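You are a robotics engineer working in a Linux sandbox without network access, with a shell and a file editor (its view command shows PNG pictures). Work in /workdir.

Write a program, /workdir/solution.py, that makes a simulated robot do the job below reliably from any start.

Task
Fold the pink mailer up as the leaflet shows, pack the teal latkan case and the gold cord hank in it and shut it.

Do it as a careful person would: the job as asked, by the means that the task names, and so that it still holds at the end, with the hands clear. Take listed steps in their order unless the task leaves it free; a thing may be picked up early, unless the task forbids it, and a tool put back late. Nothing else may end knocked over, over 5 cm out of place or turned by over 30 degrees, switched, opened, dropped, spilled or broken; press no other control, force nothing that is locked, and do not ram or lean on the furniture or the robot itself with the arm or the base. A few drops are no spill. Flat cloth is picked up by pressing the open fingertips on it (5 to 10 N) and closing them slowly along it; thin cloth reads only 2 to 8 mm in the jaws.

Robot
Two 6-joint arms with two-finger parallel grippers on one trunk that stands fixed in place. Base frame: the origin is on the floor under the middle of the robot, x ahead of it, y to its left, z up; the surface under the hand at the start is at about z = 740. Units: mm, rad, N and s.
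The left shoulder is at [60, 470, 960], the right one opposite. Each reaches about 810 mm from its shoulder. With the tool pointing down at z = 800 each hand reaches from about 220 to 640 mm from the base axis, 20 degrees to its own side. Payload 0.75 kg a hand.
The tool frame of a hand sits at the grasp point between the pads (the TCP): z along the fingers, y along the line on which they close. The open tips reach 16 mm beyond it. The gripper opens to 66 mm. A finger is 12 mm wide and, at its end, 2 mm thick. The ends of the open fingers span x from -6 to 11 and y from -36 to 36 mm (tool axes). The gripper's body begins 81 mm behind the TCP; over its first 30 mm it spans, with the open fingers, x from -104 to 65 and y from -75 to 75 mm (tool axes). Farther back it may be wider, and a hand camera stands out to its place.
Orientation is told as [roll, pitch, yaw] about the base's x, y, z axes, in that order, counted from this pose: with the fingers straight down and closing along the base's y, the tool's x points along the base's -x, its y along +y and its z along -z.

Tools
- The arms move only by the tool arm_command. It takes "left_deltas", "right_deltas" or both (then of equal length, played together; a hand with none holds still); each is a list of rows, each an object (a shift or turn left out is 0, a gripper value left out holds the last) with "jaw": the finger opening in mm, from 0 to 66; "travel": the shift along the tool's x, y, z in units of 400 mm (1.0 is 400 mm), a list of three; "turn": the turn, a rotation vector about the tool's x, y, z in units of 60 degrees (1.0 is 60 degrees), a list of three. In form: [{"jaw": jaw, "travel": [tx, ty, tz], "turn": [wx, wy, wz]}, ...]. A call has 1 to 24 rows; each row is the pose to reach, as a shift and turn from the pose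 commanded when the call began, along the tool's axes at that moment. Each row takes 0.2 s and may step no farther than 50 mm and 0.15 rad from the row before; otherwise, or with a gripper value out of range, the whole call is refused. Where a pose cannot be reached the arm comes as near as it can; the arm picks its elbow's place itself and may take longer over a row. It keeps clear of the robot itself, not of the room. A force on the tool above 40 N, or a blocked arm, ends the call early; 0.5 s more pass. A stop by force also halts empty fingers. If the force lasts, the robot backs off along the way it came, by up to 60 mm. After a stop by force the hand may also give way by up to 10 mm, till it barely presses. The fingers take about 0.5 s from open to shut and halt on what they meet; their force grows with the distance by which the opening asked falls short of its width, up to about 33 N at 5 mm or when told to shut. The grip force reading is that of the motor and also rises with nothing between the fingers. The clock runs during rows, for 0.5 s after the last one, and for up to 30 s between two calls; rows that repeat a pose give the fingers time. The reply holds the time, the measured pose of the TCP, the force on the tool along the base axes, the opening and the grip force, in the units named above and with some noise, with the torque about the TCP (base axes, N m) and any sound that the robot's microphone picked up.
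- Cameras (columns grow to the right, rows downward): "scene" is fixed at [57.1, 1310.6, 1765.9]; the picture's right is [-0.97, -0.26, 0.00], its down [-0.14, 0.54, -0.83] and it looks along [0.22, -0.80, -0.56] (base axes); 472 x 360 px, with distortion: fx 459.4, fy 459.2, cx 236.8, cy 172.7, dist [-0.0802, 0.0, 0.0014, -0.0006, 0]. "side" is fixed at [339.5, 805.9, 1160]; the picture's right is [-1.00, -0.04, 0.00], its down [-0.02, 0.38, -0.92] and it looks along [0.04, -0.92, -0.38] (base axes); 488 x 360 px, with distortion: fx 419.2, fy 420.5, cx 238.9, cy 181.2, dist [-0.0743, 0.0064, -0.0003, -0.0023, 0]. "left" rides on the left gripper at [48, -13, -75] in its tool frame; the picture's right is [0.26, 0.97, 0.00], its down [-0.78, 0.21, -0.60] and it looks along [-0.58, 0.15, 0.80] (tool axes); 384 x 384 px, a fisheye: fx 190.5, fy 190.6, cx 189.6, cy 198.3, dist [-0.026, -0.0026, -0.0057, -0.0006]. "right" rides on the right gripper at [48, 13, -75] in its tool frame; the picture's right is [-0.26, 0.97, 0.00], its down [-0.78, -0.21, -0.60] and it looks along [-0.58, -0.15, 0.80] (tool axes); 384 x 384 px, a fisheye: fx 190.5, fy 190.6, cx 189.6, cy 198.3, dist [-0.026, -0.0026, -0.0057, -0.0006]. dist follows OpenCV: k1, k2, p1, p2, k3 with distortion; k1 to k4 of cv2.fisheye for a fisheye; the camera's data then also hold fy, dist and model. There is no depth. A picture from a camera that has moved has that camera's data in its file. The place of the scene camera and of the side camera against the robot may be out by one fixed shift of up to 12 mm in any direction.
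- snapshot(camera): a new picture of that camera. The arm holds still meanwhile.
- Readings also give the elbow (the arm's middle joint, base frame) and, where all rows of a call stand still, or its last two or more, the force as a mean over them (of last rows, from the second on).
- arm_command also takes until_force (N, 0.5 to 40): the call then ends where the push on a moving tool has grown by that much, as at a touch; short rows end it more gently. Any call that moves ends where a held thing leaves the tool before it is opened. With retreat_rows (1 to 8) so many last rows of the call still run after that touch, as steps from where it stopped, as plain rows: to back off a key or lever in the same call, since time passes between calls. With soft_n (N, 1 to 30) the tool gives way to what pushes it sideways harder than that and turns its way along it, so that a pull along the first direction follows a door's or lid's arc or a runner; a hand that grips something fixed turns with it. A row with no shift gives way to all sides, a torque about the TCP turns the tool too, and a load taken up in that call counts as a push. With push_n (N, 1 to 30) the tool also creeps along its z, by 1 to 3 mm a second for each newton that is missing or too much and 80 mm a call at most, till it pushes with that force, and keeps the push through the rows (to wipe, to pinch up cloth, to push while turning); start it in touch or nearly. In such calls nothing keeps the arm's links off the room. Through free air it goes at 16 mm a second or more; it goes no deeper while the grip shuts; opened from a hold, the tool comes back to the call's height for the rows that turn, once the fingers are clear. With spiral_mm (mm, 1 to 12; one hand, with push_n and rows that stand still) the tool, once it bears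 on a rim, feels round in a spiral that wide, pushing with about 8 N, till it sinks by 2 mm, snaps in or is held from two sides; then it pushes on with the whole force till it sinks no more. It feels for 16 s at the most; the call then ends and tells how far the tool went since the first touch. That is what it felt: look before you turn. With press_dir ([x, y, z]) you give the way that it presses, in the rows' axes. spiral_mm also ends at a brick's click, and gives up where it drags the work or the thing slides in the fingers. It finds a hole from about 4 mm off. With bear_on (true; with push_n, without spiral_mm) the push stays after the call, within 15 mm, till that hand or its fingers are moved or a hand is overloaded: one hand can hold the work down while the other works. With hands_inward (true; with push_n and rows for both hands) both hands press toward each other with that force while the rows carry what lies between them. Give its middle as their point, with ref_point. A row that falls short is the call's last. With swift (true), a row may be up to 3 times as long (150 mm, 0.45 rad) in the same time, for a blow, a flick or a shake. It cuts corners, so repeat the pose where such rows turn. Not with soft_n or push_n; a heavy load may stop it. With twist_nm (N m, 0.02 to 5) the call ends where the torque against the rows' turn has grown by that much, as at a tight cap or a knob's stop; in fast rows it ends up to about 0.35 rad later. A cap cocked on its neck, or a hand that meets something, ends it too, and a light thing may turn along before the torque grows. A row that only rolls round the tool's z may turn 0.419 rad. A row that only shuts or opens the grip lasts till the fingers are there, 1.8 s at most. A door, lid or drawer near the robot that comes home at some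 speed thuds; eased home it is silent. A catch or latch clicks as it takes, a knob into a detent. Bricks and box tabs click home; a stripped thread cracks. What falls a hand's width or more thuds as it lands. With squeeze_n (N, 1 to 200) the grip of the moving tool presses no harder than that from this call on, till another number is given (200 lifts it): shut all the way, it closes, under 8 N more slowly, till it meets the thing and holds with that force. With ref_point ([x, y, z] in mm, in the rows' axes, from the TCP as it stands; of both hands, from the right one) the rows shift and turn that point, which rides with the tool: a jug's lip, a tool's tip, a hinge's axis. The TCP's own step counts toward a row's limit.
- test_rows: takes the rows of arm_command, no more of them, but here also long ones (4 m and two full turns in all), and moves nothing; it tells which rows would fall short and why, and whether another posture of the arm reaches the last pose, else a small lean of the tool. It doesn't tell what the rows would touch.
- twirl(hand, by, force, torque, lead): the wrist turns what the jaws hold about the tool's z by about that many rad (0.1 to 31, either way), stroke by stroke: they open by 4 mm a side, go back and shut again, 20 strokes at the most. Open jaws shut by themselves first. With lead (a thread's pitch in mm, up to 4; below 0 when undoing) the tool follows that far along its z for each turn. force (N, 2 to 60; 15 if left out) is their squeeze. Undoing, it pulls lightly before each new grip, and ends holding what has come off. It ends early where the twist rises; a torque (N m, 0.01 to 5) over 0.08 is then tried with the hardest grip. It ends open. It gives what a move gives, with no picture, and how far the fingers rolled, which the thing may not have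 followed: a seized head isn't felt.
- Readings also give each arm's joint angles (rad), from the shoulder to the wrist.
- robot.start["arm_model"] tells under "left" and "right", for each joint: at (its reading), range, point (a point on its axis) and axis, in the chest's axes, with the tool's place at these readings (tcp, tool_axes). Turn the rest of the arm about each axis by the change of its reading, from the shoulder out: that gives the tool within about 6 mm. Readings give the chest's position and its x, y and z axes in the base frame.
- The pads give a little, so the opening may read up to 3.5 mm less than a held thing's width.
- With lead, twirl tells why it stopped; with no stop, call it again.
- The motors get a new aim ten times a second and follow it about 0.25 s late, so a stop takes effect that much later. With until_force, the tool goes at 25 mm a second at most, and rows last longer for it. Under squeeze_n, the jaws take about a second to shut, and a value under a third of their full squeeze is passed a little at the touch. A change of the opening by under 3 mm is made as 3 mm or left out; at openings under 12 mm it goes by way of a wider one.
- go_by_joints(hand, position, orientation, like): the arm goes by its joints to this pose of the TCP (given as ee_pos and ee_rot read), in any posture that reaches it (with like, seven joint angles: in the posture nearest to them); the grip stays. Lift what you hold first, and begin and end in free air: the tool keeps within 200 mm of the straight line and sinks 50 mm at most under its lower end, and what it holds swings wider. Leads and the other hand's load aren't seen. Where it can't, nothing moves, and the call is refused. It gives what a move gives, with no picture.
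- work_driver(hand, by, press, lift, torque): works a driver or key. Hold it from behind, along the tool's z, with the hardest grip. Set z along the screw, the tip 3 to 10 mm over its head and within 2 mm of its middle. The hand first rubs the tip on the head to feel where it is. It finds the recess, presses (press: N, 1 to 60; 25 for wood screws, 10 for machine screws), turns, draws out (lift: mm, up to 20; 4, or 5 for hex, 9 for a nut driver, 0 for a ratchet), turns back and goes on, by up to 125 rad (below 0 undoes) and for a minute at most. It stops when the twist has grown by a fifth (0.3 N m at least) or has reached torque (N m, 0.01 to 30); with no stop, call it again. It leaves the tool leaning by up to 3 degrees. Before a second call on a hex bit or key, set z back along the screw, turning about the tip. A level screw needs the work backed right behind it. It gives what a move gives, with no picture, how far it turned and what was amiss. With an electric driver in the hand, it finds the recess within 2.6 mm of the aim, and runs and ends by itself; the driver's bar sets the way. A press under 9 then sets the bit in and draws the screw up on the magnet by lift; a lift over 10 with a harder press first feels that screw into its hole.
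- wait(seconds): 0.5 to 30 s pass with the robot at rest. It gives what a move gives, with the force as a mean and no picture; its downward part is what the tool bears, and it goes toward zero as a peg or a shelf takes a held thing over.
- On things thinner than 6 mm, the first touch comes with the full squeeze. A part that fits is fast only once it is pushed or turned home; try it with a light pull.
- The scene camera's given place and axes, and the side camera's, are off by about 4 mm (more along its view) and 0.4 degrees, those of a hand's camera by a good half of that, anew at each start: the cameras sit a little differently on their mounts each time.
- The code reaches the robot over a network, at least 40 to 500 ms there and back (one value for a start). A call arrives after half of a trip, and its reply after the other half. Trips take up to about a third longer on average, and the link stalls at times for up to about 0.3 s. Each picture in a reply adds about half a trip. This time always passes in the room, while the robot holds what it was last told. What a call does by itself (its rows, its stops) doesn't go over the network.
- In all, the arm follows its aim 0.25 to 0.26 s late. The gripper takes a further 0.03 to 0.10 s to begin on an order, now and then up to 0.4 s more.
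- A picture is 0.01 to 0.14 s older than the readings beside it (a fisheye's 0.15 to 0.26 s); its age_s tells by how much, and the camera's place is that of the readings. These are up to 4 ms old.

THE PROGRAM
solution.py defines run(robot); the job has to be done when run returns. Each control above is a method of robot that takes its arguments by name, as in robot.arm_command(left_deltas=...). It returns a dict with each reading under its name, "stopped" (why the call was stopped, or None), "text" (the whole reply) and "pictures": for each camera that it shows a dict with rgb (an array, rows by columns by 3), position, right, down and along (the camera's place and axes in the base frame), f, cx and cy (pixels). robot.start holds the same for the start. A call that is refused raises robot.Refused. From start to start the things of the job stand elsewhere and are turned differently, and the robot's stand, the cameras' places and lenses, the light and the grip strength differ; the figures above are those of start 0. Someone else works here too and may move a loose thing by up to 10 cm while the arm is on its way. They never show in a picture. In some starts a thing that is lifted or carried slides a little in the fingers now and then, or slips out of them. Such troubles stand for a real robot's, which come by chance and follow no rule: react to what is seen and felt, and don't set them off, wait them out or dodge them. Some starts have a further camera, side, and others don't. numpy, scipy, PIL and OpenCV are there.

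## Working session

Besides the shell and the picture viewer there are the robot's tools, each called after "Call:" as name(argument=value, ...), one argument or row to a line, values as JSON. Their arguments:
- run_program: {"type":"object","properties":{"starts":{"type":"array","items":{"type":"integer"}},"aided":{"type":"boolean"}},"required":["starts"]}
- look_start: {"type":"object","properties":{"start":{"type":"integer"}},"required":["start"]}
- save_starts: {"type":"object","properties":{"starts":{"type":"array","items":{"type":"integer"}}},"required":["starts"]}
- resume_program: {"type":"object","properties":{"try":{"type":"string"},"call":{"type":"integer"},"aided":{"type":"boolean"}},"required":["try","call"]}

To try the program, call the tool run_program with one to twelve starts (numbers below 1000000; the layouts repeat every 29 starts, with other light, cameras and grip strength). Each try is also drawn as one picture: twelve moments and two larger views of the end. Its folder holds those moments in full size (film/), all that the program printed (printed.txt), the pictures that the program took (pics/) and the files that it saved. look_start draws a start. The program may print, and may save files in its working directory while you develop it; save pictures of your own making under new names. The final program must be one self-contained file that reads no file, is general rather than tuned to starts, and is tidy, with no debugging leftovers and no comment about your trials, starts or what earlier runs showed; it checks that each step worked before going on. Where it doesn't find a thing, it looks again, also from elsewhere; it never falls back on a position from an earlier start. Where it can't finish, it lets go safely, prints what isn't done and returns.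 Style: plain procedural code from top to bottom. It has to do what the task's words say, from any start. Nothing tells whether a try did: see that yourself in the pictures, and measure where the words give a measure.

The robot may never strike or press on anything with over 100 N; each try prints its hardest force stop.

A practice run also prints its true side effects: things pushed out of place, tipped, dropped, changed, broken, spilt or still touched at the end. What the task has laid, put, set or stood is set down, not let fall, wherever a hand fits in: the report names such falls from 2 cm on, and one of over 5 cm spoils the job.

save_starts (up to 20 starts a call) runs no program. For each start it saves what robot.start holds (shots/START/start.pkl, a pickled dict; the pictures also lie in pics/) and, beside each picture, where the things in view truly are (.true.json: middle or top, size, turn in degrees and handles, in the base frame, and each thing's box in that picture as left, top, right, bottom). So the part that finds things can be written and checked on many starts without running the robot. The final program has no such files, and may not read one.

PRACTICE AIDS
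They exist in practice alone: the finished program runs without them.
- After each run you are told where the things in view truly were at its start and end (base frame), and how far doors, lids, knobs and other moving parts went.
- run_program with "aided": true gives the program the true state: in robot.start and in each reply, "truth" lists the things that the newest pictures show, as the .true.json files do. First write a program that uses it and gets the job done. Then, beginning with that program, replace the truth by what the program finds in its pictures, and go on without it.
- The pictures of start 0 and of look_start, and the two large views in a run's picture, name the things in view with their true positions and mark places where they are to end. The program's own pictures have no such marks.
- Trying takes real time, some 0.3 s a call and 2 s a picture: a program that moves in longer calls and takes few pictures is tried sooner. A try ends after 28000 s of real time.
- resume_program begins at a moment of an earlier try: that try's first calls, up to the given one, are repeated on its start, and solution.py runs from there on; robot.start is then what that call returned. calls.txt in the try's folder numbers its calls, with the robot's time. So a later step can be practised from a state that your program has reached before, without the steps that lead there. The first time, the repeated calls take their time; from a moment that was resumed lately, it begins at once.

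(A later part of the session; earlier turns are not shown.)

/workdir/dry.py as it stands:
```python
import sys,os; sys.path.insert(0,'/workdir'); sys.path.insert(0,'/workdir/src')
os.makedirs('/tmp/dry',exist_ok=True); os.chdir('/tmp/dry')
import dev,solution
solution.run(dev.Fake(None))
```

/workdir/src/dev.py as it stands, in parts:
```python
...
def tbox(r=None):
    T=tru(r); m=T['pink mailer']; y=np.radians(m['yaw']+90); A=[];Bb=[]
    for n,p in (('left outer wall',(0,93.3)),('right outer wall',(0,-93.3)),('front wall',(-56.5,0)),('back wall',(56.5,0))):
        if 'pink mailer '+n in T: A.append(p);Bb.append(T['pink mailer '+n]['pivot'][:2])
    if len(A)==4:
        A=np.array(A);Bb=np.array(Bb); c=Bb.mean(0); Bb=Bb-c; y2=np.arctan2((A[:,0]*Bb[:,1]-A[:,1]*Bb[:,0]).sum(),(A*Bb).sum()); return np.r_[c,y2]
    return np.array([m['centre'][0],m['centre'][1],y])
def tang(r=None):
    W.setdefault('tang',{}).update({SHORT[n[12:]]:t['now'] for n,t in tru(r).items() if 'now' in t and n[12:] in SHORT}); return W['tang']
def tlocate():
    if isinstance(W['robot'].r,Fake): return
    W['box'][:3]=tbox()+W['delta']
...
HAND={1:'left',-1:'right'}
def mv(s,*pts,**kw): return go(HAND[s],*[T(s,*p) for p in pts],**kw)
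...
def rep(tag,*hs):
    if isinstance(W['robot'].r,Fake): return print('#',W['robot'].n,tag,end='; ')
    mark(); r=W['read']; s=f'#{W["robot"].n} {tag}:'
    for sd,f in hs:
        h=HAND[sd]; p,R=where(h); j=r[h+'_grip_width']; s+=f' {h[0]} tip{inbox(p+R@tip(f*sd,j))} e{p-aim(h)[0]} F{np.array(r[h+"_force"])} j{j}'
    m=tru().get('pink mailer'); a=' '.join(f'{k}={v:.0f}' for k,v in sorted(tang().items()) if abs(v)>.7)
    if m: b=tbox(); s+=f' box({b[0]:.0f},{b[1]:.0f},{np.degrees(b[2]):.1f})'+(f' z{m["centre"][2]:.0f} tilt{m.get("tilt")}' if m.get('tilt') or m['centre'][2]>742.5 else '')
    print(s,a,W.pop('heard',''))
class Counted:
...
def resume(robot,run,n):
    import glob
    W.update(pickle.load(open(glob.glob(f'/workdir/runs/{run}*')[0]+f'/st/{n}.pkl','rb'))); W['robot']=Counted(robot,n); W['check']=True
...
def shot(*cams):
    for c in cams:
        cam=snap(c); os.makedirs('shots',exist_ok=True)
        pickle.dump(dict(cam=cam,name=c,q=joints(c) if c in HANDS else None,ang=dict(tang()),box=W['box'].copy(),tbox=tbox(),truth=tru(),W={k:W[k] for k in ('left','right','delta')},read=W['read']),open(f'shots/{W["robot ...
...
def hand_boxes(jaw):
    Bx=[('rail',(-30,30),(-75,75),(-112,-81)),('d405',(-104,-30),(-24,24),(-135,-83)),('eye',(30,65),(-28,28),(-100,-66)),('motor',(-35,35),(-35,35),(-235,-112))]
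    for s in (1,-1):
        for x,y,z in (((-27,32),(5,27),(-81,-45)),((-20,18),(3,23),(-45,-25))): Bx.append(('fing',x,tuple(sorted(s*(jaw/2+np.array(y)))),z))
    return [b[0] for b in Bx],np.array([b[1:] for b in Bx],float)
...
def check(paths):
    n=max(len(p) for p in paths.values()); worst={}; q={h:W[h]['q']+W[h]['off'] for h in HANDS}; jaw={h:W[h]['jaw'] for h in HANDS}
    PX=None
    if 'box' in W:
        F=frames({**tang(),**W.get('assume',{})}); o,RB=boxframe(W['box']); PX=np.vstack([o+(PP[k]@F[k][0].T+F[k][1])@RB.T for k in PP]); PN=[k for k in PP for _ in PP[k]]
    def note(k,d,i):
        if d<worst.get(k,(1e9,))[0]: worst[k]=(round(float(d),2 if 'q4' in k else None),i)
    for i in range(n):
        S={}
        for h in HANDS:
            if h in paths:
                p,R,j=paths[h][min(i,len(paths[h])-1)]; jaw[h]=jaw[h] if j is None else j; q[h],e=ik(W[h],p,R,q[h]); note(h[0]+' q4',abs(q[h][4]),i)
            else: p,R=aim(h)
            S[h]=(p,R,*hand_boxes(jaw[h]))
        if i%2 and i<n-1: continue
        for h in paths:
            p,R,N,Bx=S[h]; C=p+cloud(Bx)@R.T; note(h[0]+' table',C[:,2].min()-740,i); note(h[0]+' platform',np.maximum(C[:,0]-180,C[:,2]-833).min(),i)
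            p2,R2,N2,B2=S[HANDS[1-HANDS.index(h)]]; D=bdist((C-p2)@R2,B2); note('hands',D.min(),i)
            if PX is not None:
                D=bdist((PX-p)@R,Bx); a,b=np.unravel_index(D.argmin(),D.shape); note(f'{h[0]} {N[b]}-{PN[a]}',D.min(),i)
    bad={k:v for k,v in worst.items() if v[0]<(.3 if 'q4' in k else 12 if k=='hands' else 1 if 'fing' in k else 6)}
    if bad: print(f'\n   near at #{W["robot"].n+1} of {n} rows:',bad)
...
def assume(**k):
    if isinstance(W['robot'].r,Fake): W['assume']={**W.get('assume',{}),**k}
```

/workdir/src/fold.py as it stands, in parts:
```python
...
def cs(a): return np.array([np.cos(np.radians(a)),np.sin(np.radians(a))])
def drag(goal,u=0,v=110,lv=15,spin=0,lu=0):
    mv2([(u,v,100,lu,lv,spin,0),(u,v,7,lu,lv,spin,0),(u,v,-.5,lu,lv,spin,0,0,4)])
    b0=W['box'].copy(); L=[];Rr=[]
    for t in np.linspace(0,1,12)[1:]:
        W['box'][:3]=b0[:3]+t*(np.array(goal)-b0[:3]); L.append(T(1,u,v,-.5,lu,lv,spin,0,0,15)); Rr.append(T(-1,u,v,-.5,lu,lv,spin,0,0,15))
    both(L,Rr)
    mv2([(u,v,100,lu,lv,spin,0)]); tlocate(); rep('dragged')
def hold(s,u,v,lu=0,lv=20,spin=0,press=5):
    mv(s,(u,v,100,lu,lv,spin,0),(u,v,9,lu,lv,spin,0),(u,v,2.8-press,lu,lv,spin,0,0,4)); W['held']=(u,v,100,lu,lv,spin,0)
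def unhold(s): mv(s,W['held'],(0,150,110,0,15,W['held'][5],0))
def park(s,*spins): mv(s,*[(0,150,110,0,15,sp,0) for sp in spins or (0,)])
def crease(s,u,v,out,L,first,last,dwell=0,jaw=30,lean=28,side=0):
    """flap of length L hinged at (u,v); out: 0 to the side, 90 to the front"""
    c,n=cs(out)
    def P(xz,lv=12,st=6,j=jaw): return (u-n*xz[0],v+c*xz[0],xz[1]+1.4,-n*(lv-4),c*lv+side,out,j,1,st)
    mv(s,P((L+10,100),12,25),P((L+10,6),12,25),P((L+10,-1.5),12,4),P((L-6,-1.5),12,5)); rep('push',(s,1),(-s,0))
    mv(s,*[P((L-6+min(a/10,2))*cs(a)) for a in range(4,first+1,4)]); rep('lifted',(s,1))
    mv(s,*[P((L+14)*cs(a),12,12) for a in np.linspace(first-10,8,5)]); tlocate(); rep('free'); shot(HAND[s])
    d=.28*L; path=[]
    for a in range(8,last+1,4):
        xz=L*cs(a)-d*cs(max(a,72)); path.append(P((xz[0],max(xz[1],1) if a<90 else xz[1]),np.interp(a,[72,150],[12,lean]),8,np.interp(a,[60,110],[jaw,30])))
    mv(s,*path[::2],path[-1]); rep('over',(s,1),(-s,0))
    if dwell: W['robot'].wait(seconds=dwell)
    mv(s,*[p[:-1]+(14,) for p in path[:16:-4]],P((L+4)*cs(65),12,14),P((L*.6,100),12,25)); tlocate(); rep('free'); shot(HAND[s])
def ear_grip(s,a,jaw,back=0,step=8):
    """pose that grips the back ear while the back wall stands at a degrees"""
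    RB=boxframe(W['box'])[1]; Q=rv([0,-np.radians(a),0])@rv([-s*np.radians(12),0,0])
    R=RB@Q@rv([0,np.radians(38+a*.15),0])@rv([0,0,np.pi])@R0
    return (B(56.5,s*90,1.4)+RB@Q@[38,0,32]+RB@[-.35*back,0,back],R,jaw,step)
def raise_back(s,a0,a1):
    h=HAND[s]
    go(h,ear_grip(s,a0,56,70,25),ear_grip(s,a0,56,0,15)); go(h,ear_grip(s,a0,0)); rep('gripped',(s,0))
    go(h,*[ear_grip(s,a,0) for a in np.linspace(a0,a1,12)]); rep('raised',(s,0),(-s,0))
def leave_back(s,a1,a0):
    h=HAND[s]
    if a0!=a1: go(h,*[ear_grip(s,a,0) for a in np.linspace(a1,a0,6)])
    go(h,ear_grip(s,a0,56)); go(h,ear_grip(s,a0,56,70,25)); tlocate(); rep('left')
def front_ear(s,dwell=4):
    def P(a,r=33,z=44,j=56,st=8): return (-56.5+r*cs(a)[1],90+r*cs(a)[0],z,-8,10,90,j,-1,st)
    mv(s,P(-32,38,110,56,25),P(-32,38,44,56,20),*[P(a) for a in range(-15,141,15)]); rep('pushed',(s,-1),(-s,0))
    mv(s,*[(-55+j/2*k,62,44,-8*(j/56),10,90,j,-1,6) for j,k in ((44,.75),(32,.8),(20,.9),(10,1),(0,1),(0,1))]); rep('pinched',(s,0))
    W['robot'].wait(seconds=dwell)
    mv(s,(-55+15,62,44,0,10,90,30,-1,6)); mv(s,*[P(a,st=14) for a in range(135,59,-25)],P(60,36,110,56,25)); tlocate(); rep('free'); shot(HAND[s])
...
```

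```bash
cd /workdir
python3 - <<'E'
s=open('src/fold.py').read()
a=s.index('def crease'); b=s.index('    d=.28*L')
s=s[:a]+'''def crease(s,name,u,v,out,L,first,last,dwell=0,jaw=30,lean=28,side=0,over=10):
    """flap of length L hinged at (u,v); out: 0 to the side, 90 to the front"""
    c,n=cs(out)
    def P(xz,lv=12,st=6,j=jaw): return (u-n*xz[0],v+c*xz[0],xz[1]+1.4,-n*(lv-4),c*lv+side,out,j,1,st)
    for k in (over,over+4,over+8):
        mv(s,P((L+10,100),12,25),P((L+10,6),12,25),P((L+10,-1.5),12,4),P((L-k+2,-1.5),12,5)); rep('push',(s,1),(-s,0))
        mv(s,*[P((L-k+2-z/3,z),12,1.6) for z in (1,3,6)],*[P((L-np.interp(a,[8,36],[k,5]))*cs(a)) for a in range(10,first+1,4)]); rep('lifted',(s,1))
        mv(s,*[P((L+14)*cs(a),12,12) for a in np.linspace(first-10,8,5)]); tlocate(); rep('free'); shot(HAND[s])
        if isinstance(W['robot'].r,Fake) or tang()[name]>10: break
'''+s[b:]
open('src/fold.py','w').write(s)
E
cat > solution.py <<'E'
import sys; sys.path.insert(0,'/workdir/src')
from fold import *
def run(robot):
    resume(robot,'009',14); W['delta']=W['box'][:3]-tbox()
    drag([290,10,0])
    for s in (1,-1):
        k='L' if s>0 else 'R'
        park(s); hold(-s,30,48,0,14,press=7); crease(s,'bear'+k,84,90,0,51,56,184,5); assume(**{'bear'+k:92})
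        mv(-s,W['held']); hold(-s,0,-25,press=7); crease(s,'inner'+k,0,160,0,63,72,180); unhold(-s); assume(**{'inner'+k:76,'top'+k:9})
    for s in (1,-1): park(s,0,-90,-179)
    hold(1,-20,48,8,15,spin=-179); raise_back(-1,0,68); assume(back=33); leave_back(-1,68,32); unhold(1); park(-1,-179); shot('left','right','side')
    drag([368,5,0],-15,98,12,-179,8)
    park(1,-90,0,90); hold(-1,26,36,-8,spin=-179,press=8); crease(1,'front',-56.5,62,90,62,52,184,5,66,20,8,12); shot('side'); assume(front=92)
    mv(-1,W['held']); hold(-1,15,38,-8,spin=-179); front_ear(1); assume(fearL=92); unhold(-1); park(1,0,-90,-179); park(-1,-90,0,90)
    hold(1,15,38,-8,spin=-179); front_ear(-1); unhold(1); park(-1,0,-90,-179); shot('left','right','side')
E
sed -i "s/    print(s,a,W.pop('heard',''))/    print(s,a,W.pop('heard','')); W['said']=A/; s/a=' '.join(f'{k}={v:.0f}' for k,v in sorted(tang().items()) if abs(v)>.7)/A={k:round(v) for k,v in tang().items()}; a=' '.join(f'{k}={v}' for k,v in sorted(A.items()) if v!=W.get('said',{}).get(k,0))/" src/dev.py
python3 dry.py | grep near
```

```text
   near at #41 of 14 rows: {'l fing-bearL': (0, 13)}
   near at #84 of 17 rows: {'l platform': (4, 10)}
   near at #88 of 31 rows: {'hands': (10, 26)}
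```

Call:
resume_program(
  try="009_start18",
  call=14,
  aided=true,
)

```text
start 18: the program ran to its end; ended at 378 s after 115 calls; force stops 0; side effects: none; picture: runs/018_start18/film.png
truly, at the start (base frame, mm): pink mailer middle [314.0, 49.0, 741.0], turned -91.0 degrees; teal latkan case middle [396.0, 345.0, 749.0], turned 25.0 degrees; pink mailer inside top [318.0, 49.0, 743.0], turned -91.0 degrees; gold cord hank middle [410.0, -287.0, 748.0], turned -156.0 degrees; pink mailer left back ear middle [404.0, 162.0, 741.0], turned to 0.0 degrees (shut 90.0, open 0.0); pink mailer left outer wall middle [317.0, 174.0, 741.0], turned to -0.0 degrees (shut 90.0, open 0.0); pink mailer left wall top middle [318.0, 209.0, 741.0], turned to 0.0 degrees (shut 90.0, open 0.0); pink mailer left inner wall middle [319.0, 243.0, 741.0], turned to 0.0 degrees (shut 90.0, open 0.0); pink mailer left lid wing middle [492.0, 150.0, 741.0], turned to 0.0 degrees (shut 90.0, open 0.0); pink mailer back wall middle [402.0, 47.0, 741.0], turned to -0.0 degrees (shut 90.0, open 0.0); pink mailer left front ear middle [231.0, 166.0, 741.0], turned to -0.0 degrees (shut 90.0, open 0.0); pink mailer lid middle [489.0, 45.0, 741.0], turned to -0.0 degrees (shut 90.0, open 0.0); pink mailer right outer wall middle [311.0, -76.0, 741.0], turned to -0.0 degrees (shut 90.0, open 0.0); pink mailer right wall top middle [310.0, -111.0, 741.0], turned to 0.0 degrees (shut 90.0, open 0.0); pink mailer right front ear middle [225.0, -64.0, 741.0], turned to -0.0 degrees (shut 90.0, open 0.0); pink mailer right inner wall middle [309.0, -145.0, 741.0], turned to 0.0 degrees (shut 90.0, open 0.0)
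truly, at the end (base frame, mm): pink mailer middle [403.0, 8.0, 741.0], turned -102.0 degrees; teal latkan case middle [396.0, 345.0, 749.0], turned 25.0 degrees; pink mailer inside top [407.0, 7.0, 743.0], turned -102.0 degrees; gold cord hank middle [410.0, -287.0, 748.0], turned -156.0 degrees; pink mailer left inner wall middle [437.0, 166.0, 774.0], turned to 83.1 degrees (shut 90.0, open 0.0); pink mailer right inner wall middle [369.0, -150.0, 774.0], turned to 83.1 degrees (shut 90.0, open 0.0); pink mailer left wall top middle [437.0, 164.0, 742.0], turned to 10.1 degrees (shut 90.0, open 0.0); pink mailer right wall top middle [369.0, -148.0, 742.0], turned to 10.0 degrees (shut 90.0, open 0.0); pink mailer left outer wall middle [429.0, 130.0, 742.0], turned to 0.0 degrees (shut 90.0, open 0.0); pink mailer right outer wall middle [377.0, -114.0, 742.0], turned to 0.0 degrees (shut 90.0, open 0.0); pink mailer left back ear middle [496.0, 79.0, 775.0], turned to 91.7 degrees (shut 90.0, open 0.0); pink mailer right back ear middle [458.0, -99.0, 775.0], turned to 82.7 degrees (shut 90.0, open 0.0); pink mailer left front ear middle [342.0, 139.0, 742.0], turned to 0.1 degrees (shut 90.0, open 0.0); pink mailer right front ear middle [294.0, -86.0, 742.0], turned to 0.0 degrees (shut 90.0, open 0.0); pink mailer left lid wing middle [589.0, 75.0, 781.0], turned to 0.1 degrees (shut 90.0, open 0.0); pink mailer right lid wing middle [545.0, -130.0, 781.0], turned to 0.1 degrees (shut 90.0, open 0.0)
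truly, parts that move: pink mailer left back ear turns from 90 (shut) to 0 (open) degrees: 0 at the start, 0 to 172 on the way, 91.7 at the end; pink mailer left outer wall turns from 90 (shut) to 0 (open) degrees: -0 at the start, -0 to 6 on the way, 0 at the end; pink mailer left wall top turns from 90 (shut) to 0 (open) degrees: 0 at the start, -0.1 to 25.9 on the way, 10.1 at the end; pink mailer left inner wall turns from 90 (shut) to 0 (open) degrees: 0 at the start, -0.1 to 154.1 on the way, 83.1 at the end; pink mailer left lid wing turns from 90 (shut) to 0 (open) degrees: 0 at the start, 0 to 0.1 on the way, 0.1 at the end; pink mailer back wall turns from 90 (shut) to 0 (open) degrees: -0 at the start, -0 to 56.6 on the way, 19.7 at the end; pink mailer left front ear turns from 90 (shut) to 0 (open) degrees: -0 at the start, -0 to 0.1 on the way, 0.1 at the end; pink mailer lid turns from 90 (shut) to 0 (open) degrees: -0 at the start, -0.6 to -0 on the way, -0.6 at the end
fted: r tip[   0.2 -179.4   56.3] e[0.1 0.5 0.3] F[-2.2 -3.8 -0.6] j30.0 box(316,2,-1.5) innerR=25 
#55 free: box(316,1,-1.5) innerR=22 
#58 over: r tip[   2.  -113.     5.8] e[1.9 1.4 4.5] F[-5.2 -7.5 11. ] j30.0 l tip[ -4.  -26.8   3.4] e[-1.6 -5.2  7.5] F[-3.   5.9 13.3] j0.0 box(316,1,-1.5) innerR=154 topR=26 
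#59 free: box(316,0,-1.5) innerR=84 topR=10 
#68 gripped: r tip[ 86.3 -93.9  15.7] e[ 0.2 -0.4 -2.4] F[-8.9 -3.9  4.1] j1.8 box(317,-2,-2.5) bearR=78 
#69 raised: r tip[ 54.9 -97.7  33.1] e[ 5.2 -3.7 -0.2] F[ 5.8  1.4 -0.9] j2.1 l tip[-21.9  43.3   3.7] e[-2.  -4.5  5.9] F[-2.8  5.1 14. ] j0.0 box(314,-3,-4.2) back=57 

   near at #70 of 11 rows: {'r eye-wingR': (-13, 10)}
#72 left: box(315,-3,-3.7) back=22 bearR=82 
#80 dragged: box(374,4,-0.4) back=20 bearR=83 innerR=83 

   near at #84 of 17 rows: {'l platform': (2, 10)}
#84 push: l tip[-113.    60.7    0.8] e[-4.3 -1.4  0.6] F[-7.   6.4  4.8] j66.0 r tip[ 26.9 -30.7   3.1] e[0.8 5.  8.1] F[-4.1 -5.6 11.4] j0.0 box(380,12,-0.8)  
#85 lifted: l tip[-92.7  62.3  41.9] e[ 0.5  0.3 -3.4] F[-0.1  0.3 -2.6] j65.7 box(382,12,-1.9)  
#86 free: box(382,12,-1.9)  
#88 push: l tip[-114.4   59.8    0.7] e[-9.6 -2.5  0.3] F[-11.    7.5   7.2] j66.0 r tip[ 22.2 -37.5   3.8] e[3.2 5.1 8.8] F[-3.1 -6.2 16.6] j0.0 box(386,11,-3.1)  
#89 lifted: l tip[-94.4  61.9  42.6] e[-1.2 -0.2 -2.8] F[-1.   1.4 -2.2] j65.7 box(390,12,-5.9)  
#90 free: box(390,12,-5.9)  
#92 push: l tip[-106.7   60.1    1.2] e[-6.  -1.5  0.8] F[-5.6  4.5  4.5] j66.0 r tip[ 19.7 -37.7   3.6] e[6.7 3.7 8.6] F[ 2.9 -0.9  7.7] j0.0 box(400,10,-10.8)  
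#93 lifted: l tip[-94.4  62.7  42. ] e[-1.1  0.7 -3.4] F[-1.4  1.2 -2.9] j65.7 box(402,10,-12.1)  
#94 free: box(402,10,-12.1)  
#97 over: l tip[-8.7 60.2  4.2] e[ 2.6 -2.2  6. ] F[-5.   4.6  9.4] j30.0 r tip[ 12.7 -35.2   3.9] e[6.9 4.  8.9] F[ 1.7 -1.3  9.5] j0.0 box(402,10,-12.1)  
#99 free: box(402,10,-12.1)  
#105 pushed: l tip[-33.8  65.8  43.4] e[-0.6 -0.7 -0.5] F[-2.2  3.3  1.3] j55.5 r tip[ 14.1 -34.5   3.3] e[-0.3  3.4  5.4] F[-2.6 -4.4 10.3] j0.0 box(402,13,-12.4) lid=-1 
#106 pinched: l tip[-55.2  61.7  42.7] e[-0.1 -0.2 -1.4] F[-3.4  2.9  0.2] j0.0 box(402,13,-12.4)  
#109 free: box(402,13,-12.3)  
#118 pushed: r tip[-33.6 -66.4  43.4] e[-0.3  0.4 -0.6] F[-1.9 -3.5 -0.2] j55.8 l tip[15.3 32.8  4.1] e[-0.9 -4.9  6.1] F[-3.8  4.6 11.1] j0.0 box(404,7,-12.4)  
#119 pinched: r tip[-54.8 -62.3  43.3] e[ 0.2 -0.3 -0.7] F[-3.8 -3.2  0.4] j0.0 box(404,7,-12.4)  
#122 free: box(404,6,-12.3)
```

```bash
cd /workdir
sed -n 1,20p runs/018_start18/printed.txt | cut -c1-200 | grep -E 'lifted|push'
cat > solution.py <<'E'
import sys; sys.path.insert(0,'/workdir/src')
from fold import *
def run(robot):
    resume(robot,'009',14); W['delta']=W['box'][:3]-tbox()
    drag([295,10,0])
    for s in (1,-1):
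        k='L' if s>0 else 'R'
        park(s); hold(-s,30,48,0,14,press=7); crease(s,'bear'+k,84,90,0,51,56,184,6); assume(**{'bear'+k:92}); unhold(-s)
    park(1,0,-90,-179); park(-1,0,-90,-179)
    hold(1,-20,48,8,15,spin=-179); raise_back(-1,0,82); assume(back=33); leave_back(-1,82,45); unhold(1); park(-1,-179,-90,0); park(1,-90,0); shot('left','right','side')
    drag([368,5,0],-5,105,12,0,-5)
    park(1,0,90); hold(-1,30,18,-3,22,press=11); crease(1,'front',-56.5,30,90,62,52,184,5,66,22,18,13); shot('side'); assume(front=92)
    mv(-1,W['held']); hold(-1,10,30,-3,press=7); front_ear(1); assume(fearL=92); unhold(-1); park(1,0); park(-1,0,90)
    hold(1,10,30,-3,press=7); front_ear(-1); assume(fearR=92); unhold(1); park(-1,0); shot('left','right','side')
    for s in (1,-1):
        k='L' if s>0 else 'R'
        park(s); hold(-s,0,-20,press=7); crease(s,'inner'+k,0,160,0,63,64,180); unhold(-s); assume(**{'inner'+k:76,'top'+k:9})
E
python3 dry.py | grep near
```

```text
#20 push: l tip[ 86.1 144.1   0.6] e[2.4 9.8 0.7] F[-7.5 16.3 10.6] j31.8 r tip[ 29.2 -45.5   2.8] e[-0.9  2.4  7. ] F[-3.9 -8.3 15.2] j0.0 box(306,14,-1.5)  
#21 lifted: l tip[ 88.4 127.2  37.7] e[ 4.5  9.3 -1. ] F[-0.5  8.7  4.8] j31.2 box(306,13,-2.1) bearL=45 
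#31 push: l tip[  2.2 226.4   0.6] e[3.  9.9 0.7] F[-5.6 18.4 15.5] j32.1 r tip[ 0.5 28.6  3.4] e[0.7 3.3 7.5] F[-3.9 -8.  15.1] j0.0 box(310,16,-4.0)  
#32 lifted: l tip[  1.1 181.1  58.8] e[1.1 1.  2.9] F[-4.3  5.5  3.6] j30.3 box(310,9,-3.7) innerL=54 topL=16 
#42 push: r tip[  85.3 -142.6    0. ] e[ 1.  -8.6  0. ] F[ -7.7 -15.    9.9] j31.5 l tip[29.1 45.5  2.8] e[-1.  -2.2  7. ] F[-3.7  8.  16.7] j0.0 box(311,6,-3.7)  
#43 lifted: r tip[  88.2 -126.4   37.6] e[ 3.8 -8.7 -1.2] F[ -4.2 -11.1   6.4] j31.2 box(312,6,-2.8) bearR=46 
#53 push: r tip[   0.6 -225.5   -0.4] e[ 0.6 -9.  -0.3] F[ -7.6 -19.   13.4] j32.4 l tip[ -2.1 -29.1   2.9] e[-2.2 -3.8  7. ] F[-3.8  9.2 13.5] j0.0 box(316,2,-1.8)  
#54 lifted: r tip[   0.2 -179.4   56.3] e[0.1 0.5 0.3] F[-2.2 -3.8 -0.6] j30.0 box(316,2,-1.5) innerR=25 
   near at #31 of 12 rows: {'l fing-bearL': (0, 11)}
   near at #49 of 23 rows: {'r platform': (-3, 22)}
   near at #50 of 11 rows: {'r platform': (-3, 0)}
   near at #66 of 18 rows: {'l platform': (3, 12)}
   near at #68 of 6 rows: {'l platform': (2, 5)}
   near at #70 of 31 rows: {'hands': (-4, 28)}
   near at #73 of 11 rows: {'hands': (-3, 0)}
   near at #77 of 9 rows: {'r eye-front': (-1, 8)}
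   near at #88 of 13 rows: {'l eye-front': (-1, 12)}
   near at #102 of 15 rows: {'r eye-front': (1, 14)}
   near at #113 of 17 rows: {'l eye-front': (2, 16)}
```

```bash
cd /workdir && python3 - <<'E'
s=open('src/dev.py').read()
s=s.replace("note('hands',D.min(),i)","note('hands '+N2[D.min(0).argmin()],D.min(),i)").replace("12 if k=='hands'","12 if 'hands' in k").replace("('eye',(30,65),(-28,28),(-100,-66))","('eye',(30,65),(-13-14,13+14),(-95,-68))")
open('src/dev.py','w').write(s)
s=open('src/fold.py').read()
s=s.replace("(0,150,110,0,15,sp,0)","(15,150,125,0,15,sp,0)")
open('src/fold.py','w').write(s)
s=open('solution.py').read()
s=s.replace("hold(-1,30,18,-3,22,press=11); crease(1,'front',-56.5,30,90,62,52,184,5,66,22,18,13)","hold(-1,33,22,3,24,press=11); crease(1,'front',-56.5,30,90,62,52,184,5,66,24,24,13)").replace("10,30,-3,press","18,30,5,press").replace("hold(-s,0,-20,press=7)","hold(-s,10,-20,6,press=7)").replace("0,160,0,63,64","10,160,0,63,64").replace("drag([368,5,0]","drag([372,5,0]")
open('solution.py','w').write(s)
E
python3 dry.py | grep near
```

```text
   near at #31 of 12 rows: {'l fing-bearL': (0, 11)}
   near at #49 of 23 rows: {'r platform': (-3, 22)}
   near at #50 of 11 rows: {'r platform': (-3, 0)}
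   near at #65 of 13 rows: {'r rail-bearR': (-1, 12)}
   near at #66 of 18 rows: {'l q4': (0.22, 12)}
   near at #67 of 17 rows: {'l q4': (0.26, 1)}
   near at #68 of 6 rows: {'l q4': (0.24, 5), 'l platform': (5, 5)}
   near at #70 of 31 rows: {'l q4': (0.15, 29)}
   near at #73 of 11 rows: {'l q4': (0.15, 0)}
   near at #102 of 15 rows: {'r rail-bearR': (4, 14)}
   near at #113 of 17 rows: {'l rail-bearL': (4, 16)}
```

```bash
cd /workdir && python3 - <<'E'
s=open('src/fold.py').read()
s=s.replace("R=RB@Q@rv([0,np.radians(38+a*.15),0])@rv([0,0,np.pi])@R0","R=RB@Q@rv([0,np.radians(W['grip'][0]),0])@rv([0,0,W['grip'][1]])@R0")
s=s.replace("def raise_back(s,a0,a1):\n    h=HAND[s]","def raise_back(s,a0,a1,rel=38,spin=0):\n    h=HAND[s]; W['grip']=(rel,np.radians(spin))")
open('src/fold.py','w').write(s)
s=open('solution.py').read()
s=s.replace("    park(1,0,-90,-179); park(-1,0,-90,-179)\n    hold(1,-20,48,8,15,spin=-179); raise_back(-1,0,82); assume(back=33); leave_back(-1,82,45); unhold(1); park(-1,-179,-90,0); park(1,-90,0);","    hold(1,-8,40,-15,15,press=8); raise_back(-1,0,80); assume(back=33); leave_back(-1,80,45); unhold(1); park(-1);")
s=s.replace("hold(-1,33,22,3,24,press=11); crease(1,'front',-56.5,30,90,62,52,184,5,66,24,24,13)","hold(-1,33,30,0,20,press=11); crease(1,'front',-56.5,36,90,62,52,184,5,66,18,18,13)").replace("hold(-s,10,-20,6,press=7)","hold(-s,10,-20,4,15,press=7)")
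open('solution.py','w').write(s)
E
python3 dry.py | grep near
```

```text
   near at #31 of 12 rows: {'l fing-bearL': (0, 11)}
   near at #63 of 31 rows: {'hands rail': (-1, 28)}
   near at #66 of 11 rows: {'hands rail': (3, 0)}
```

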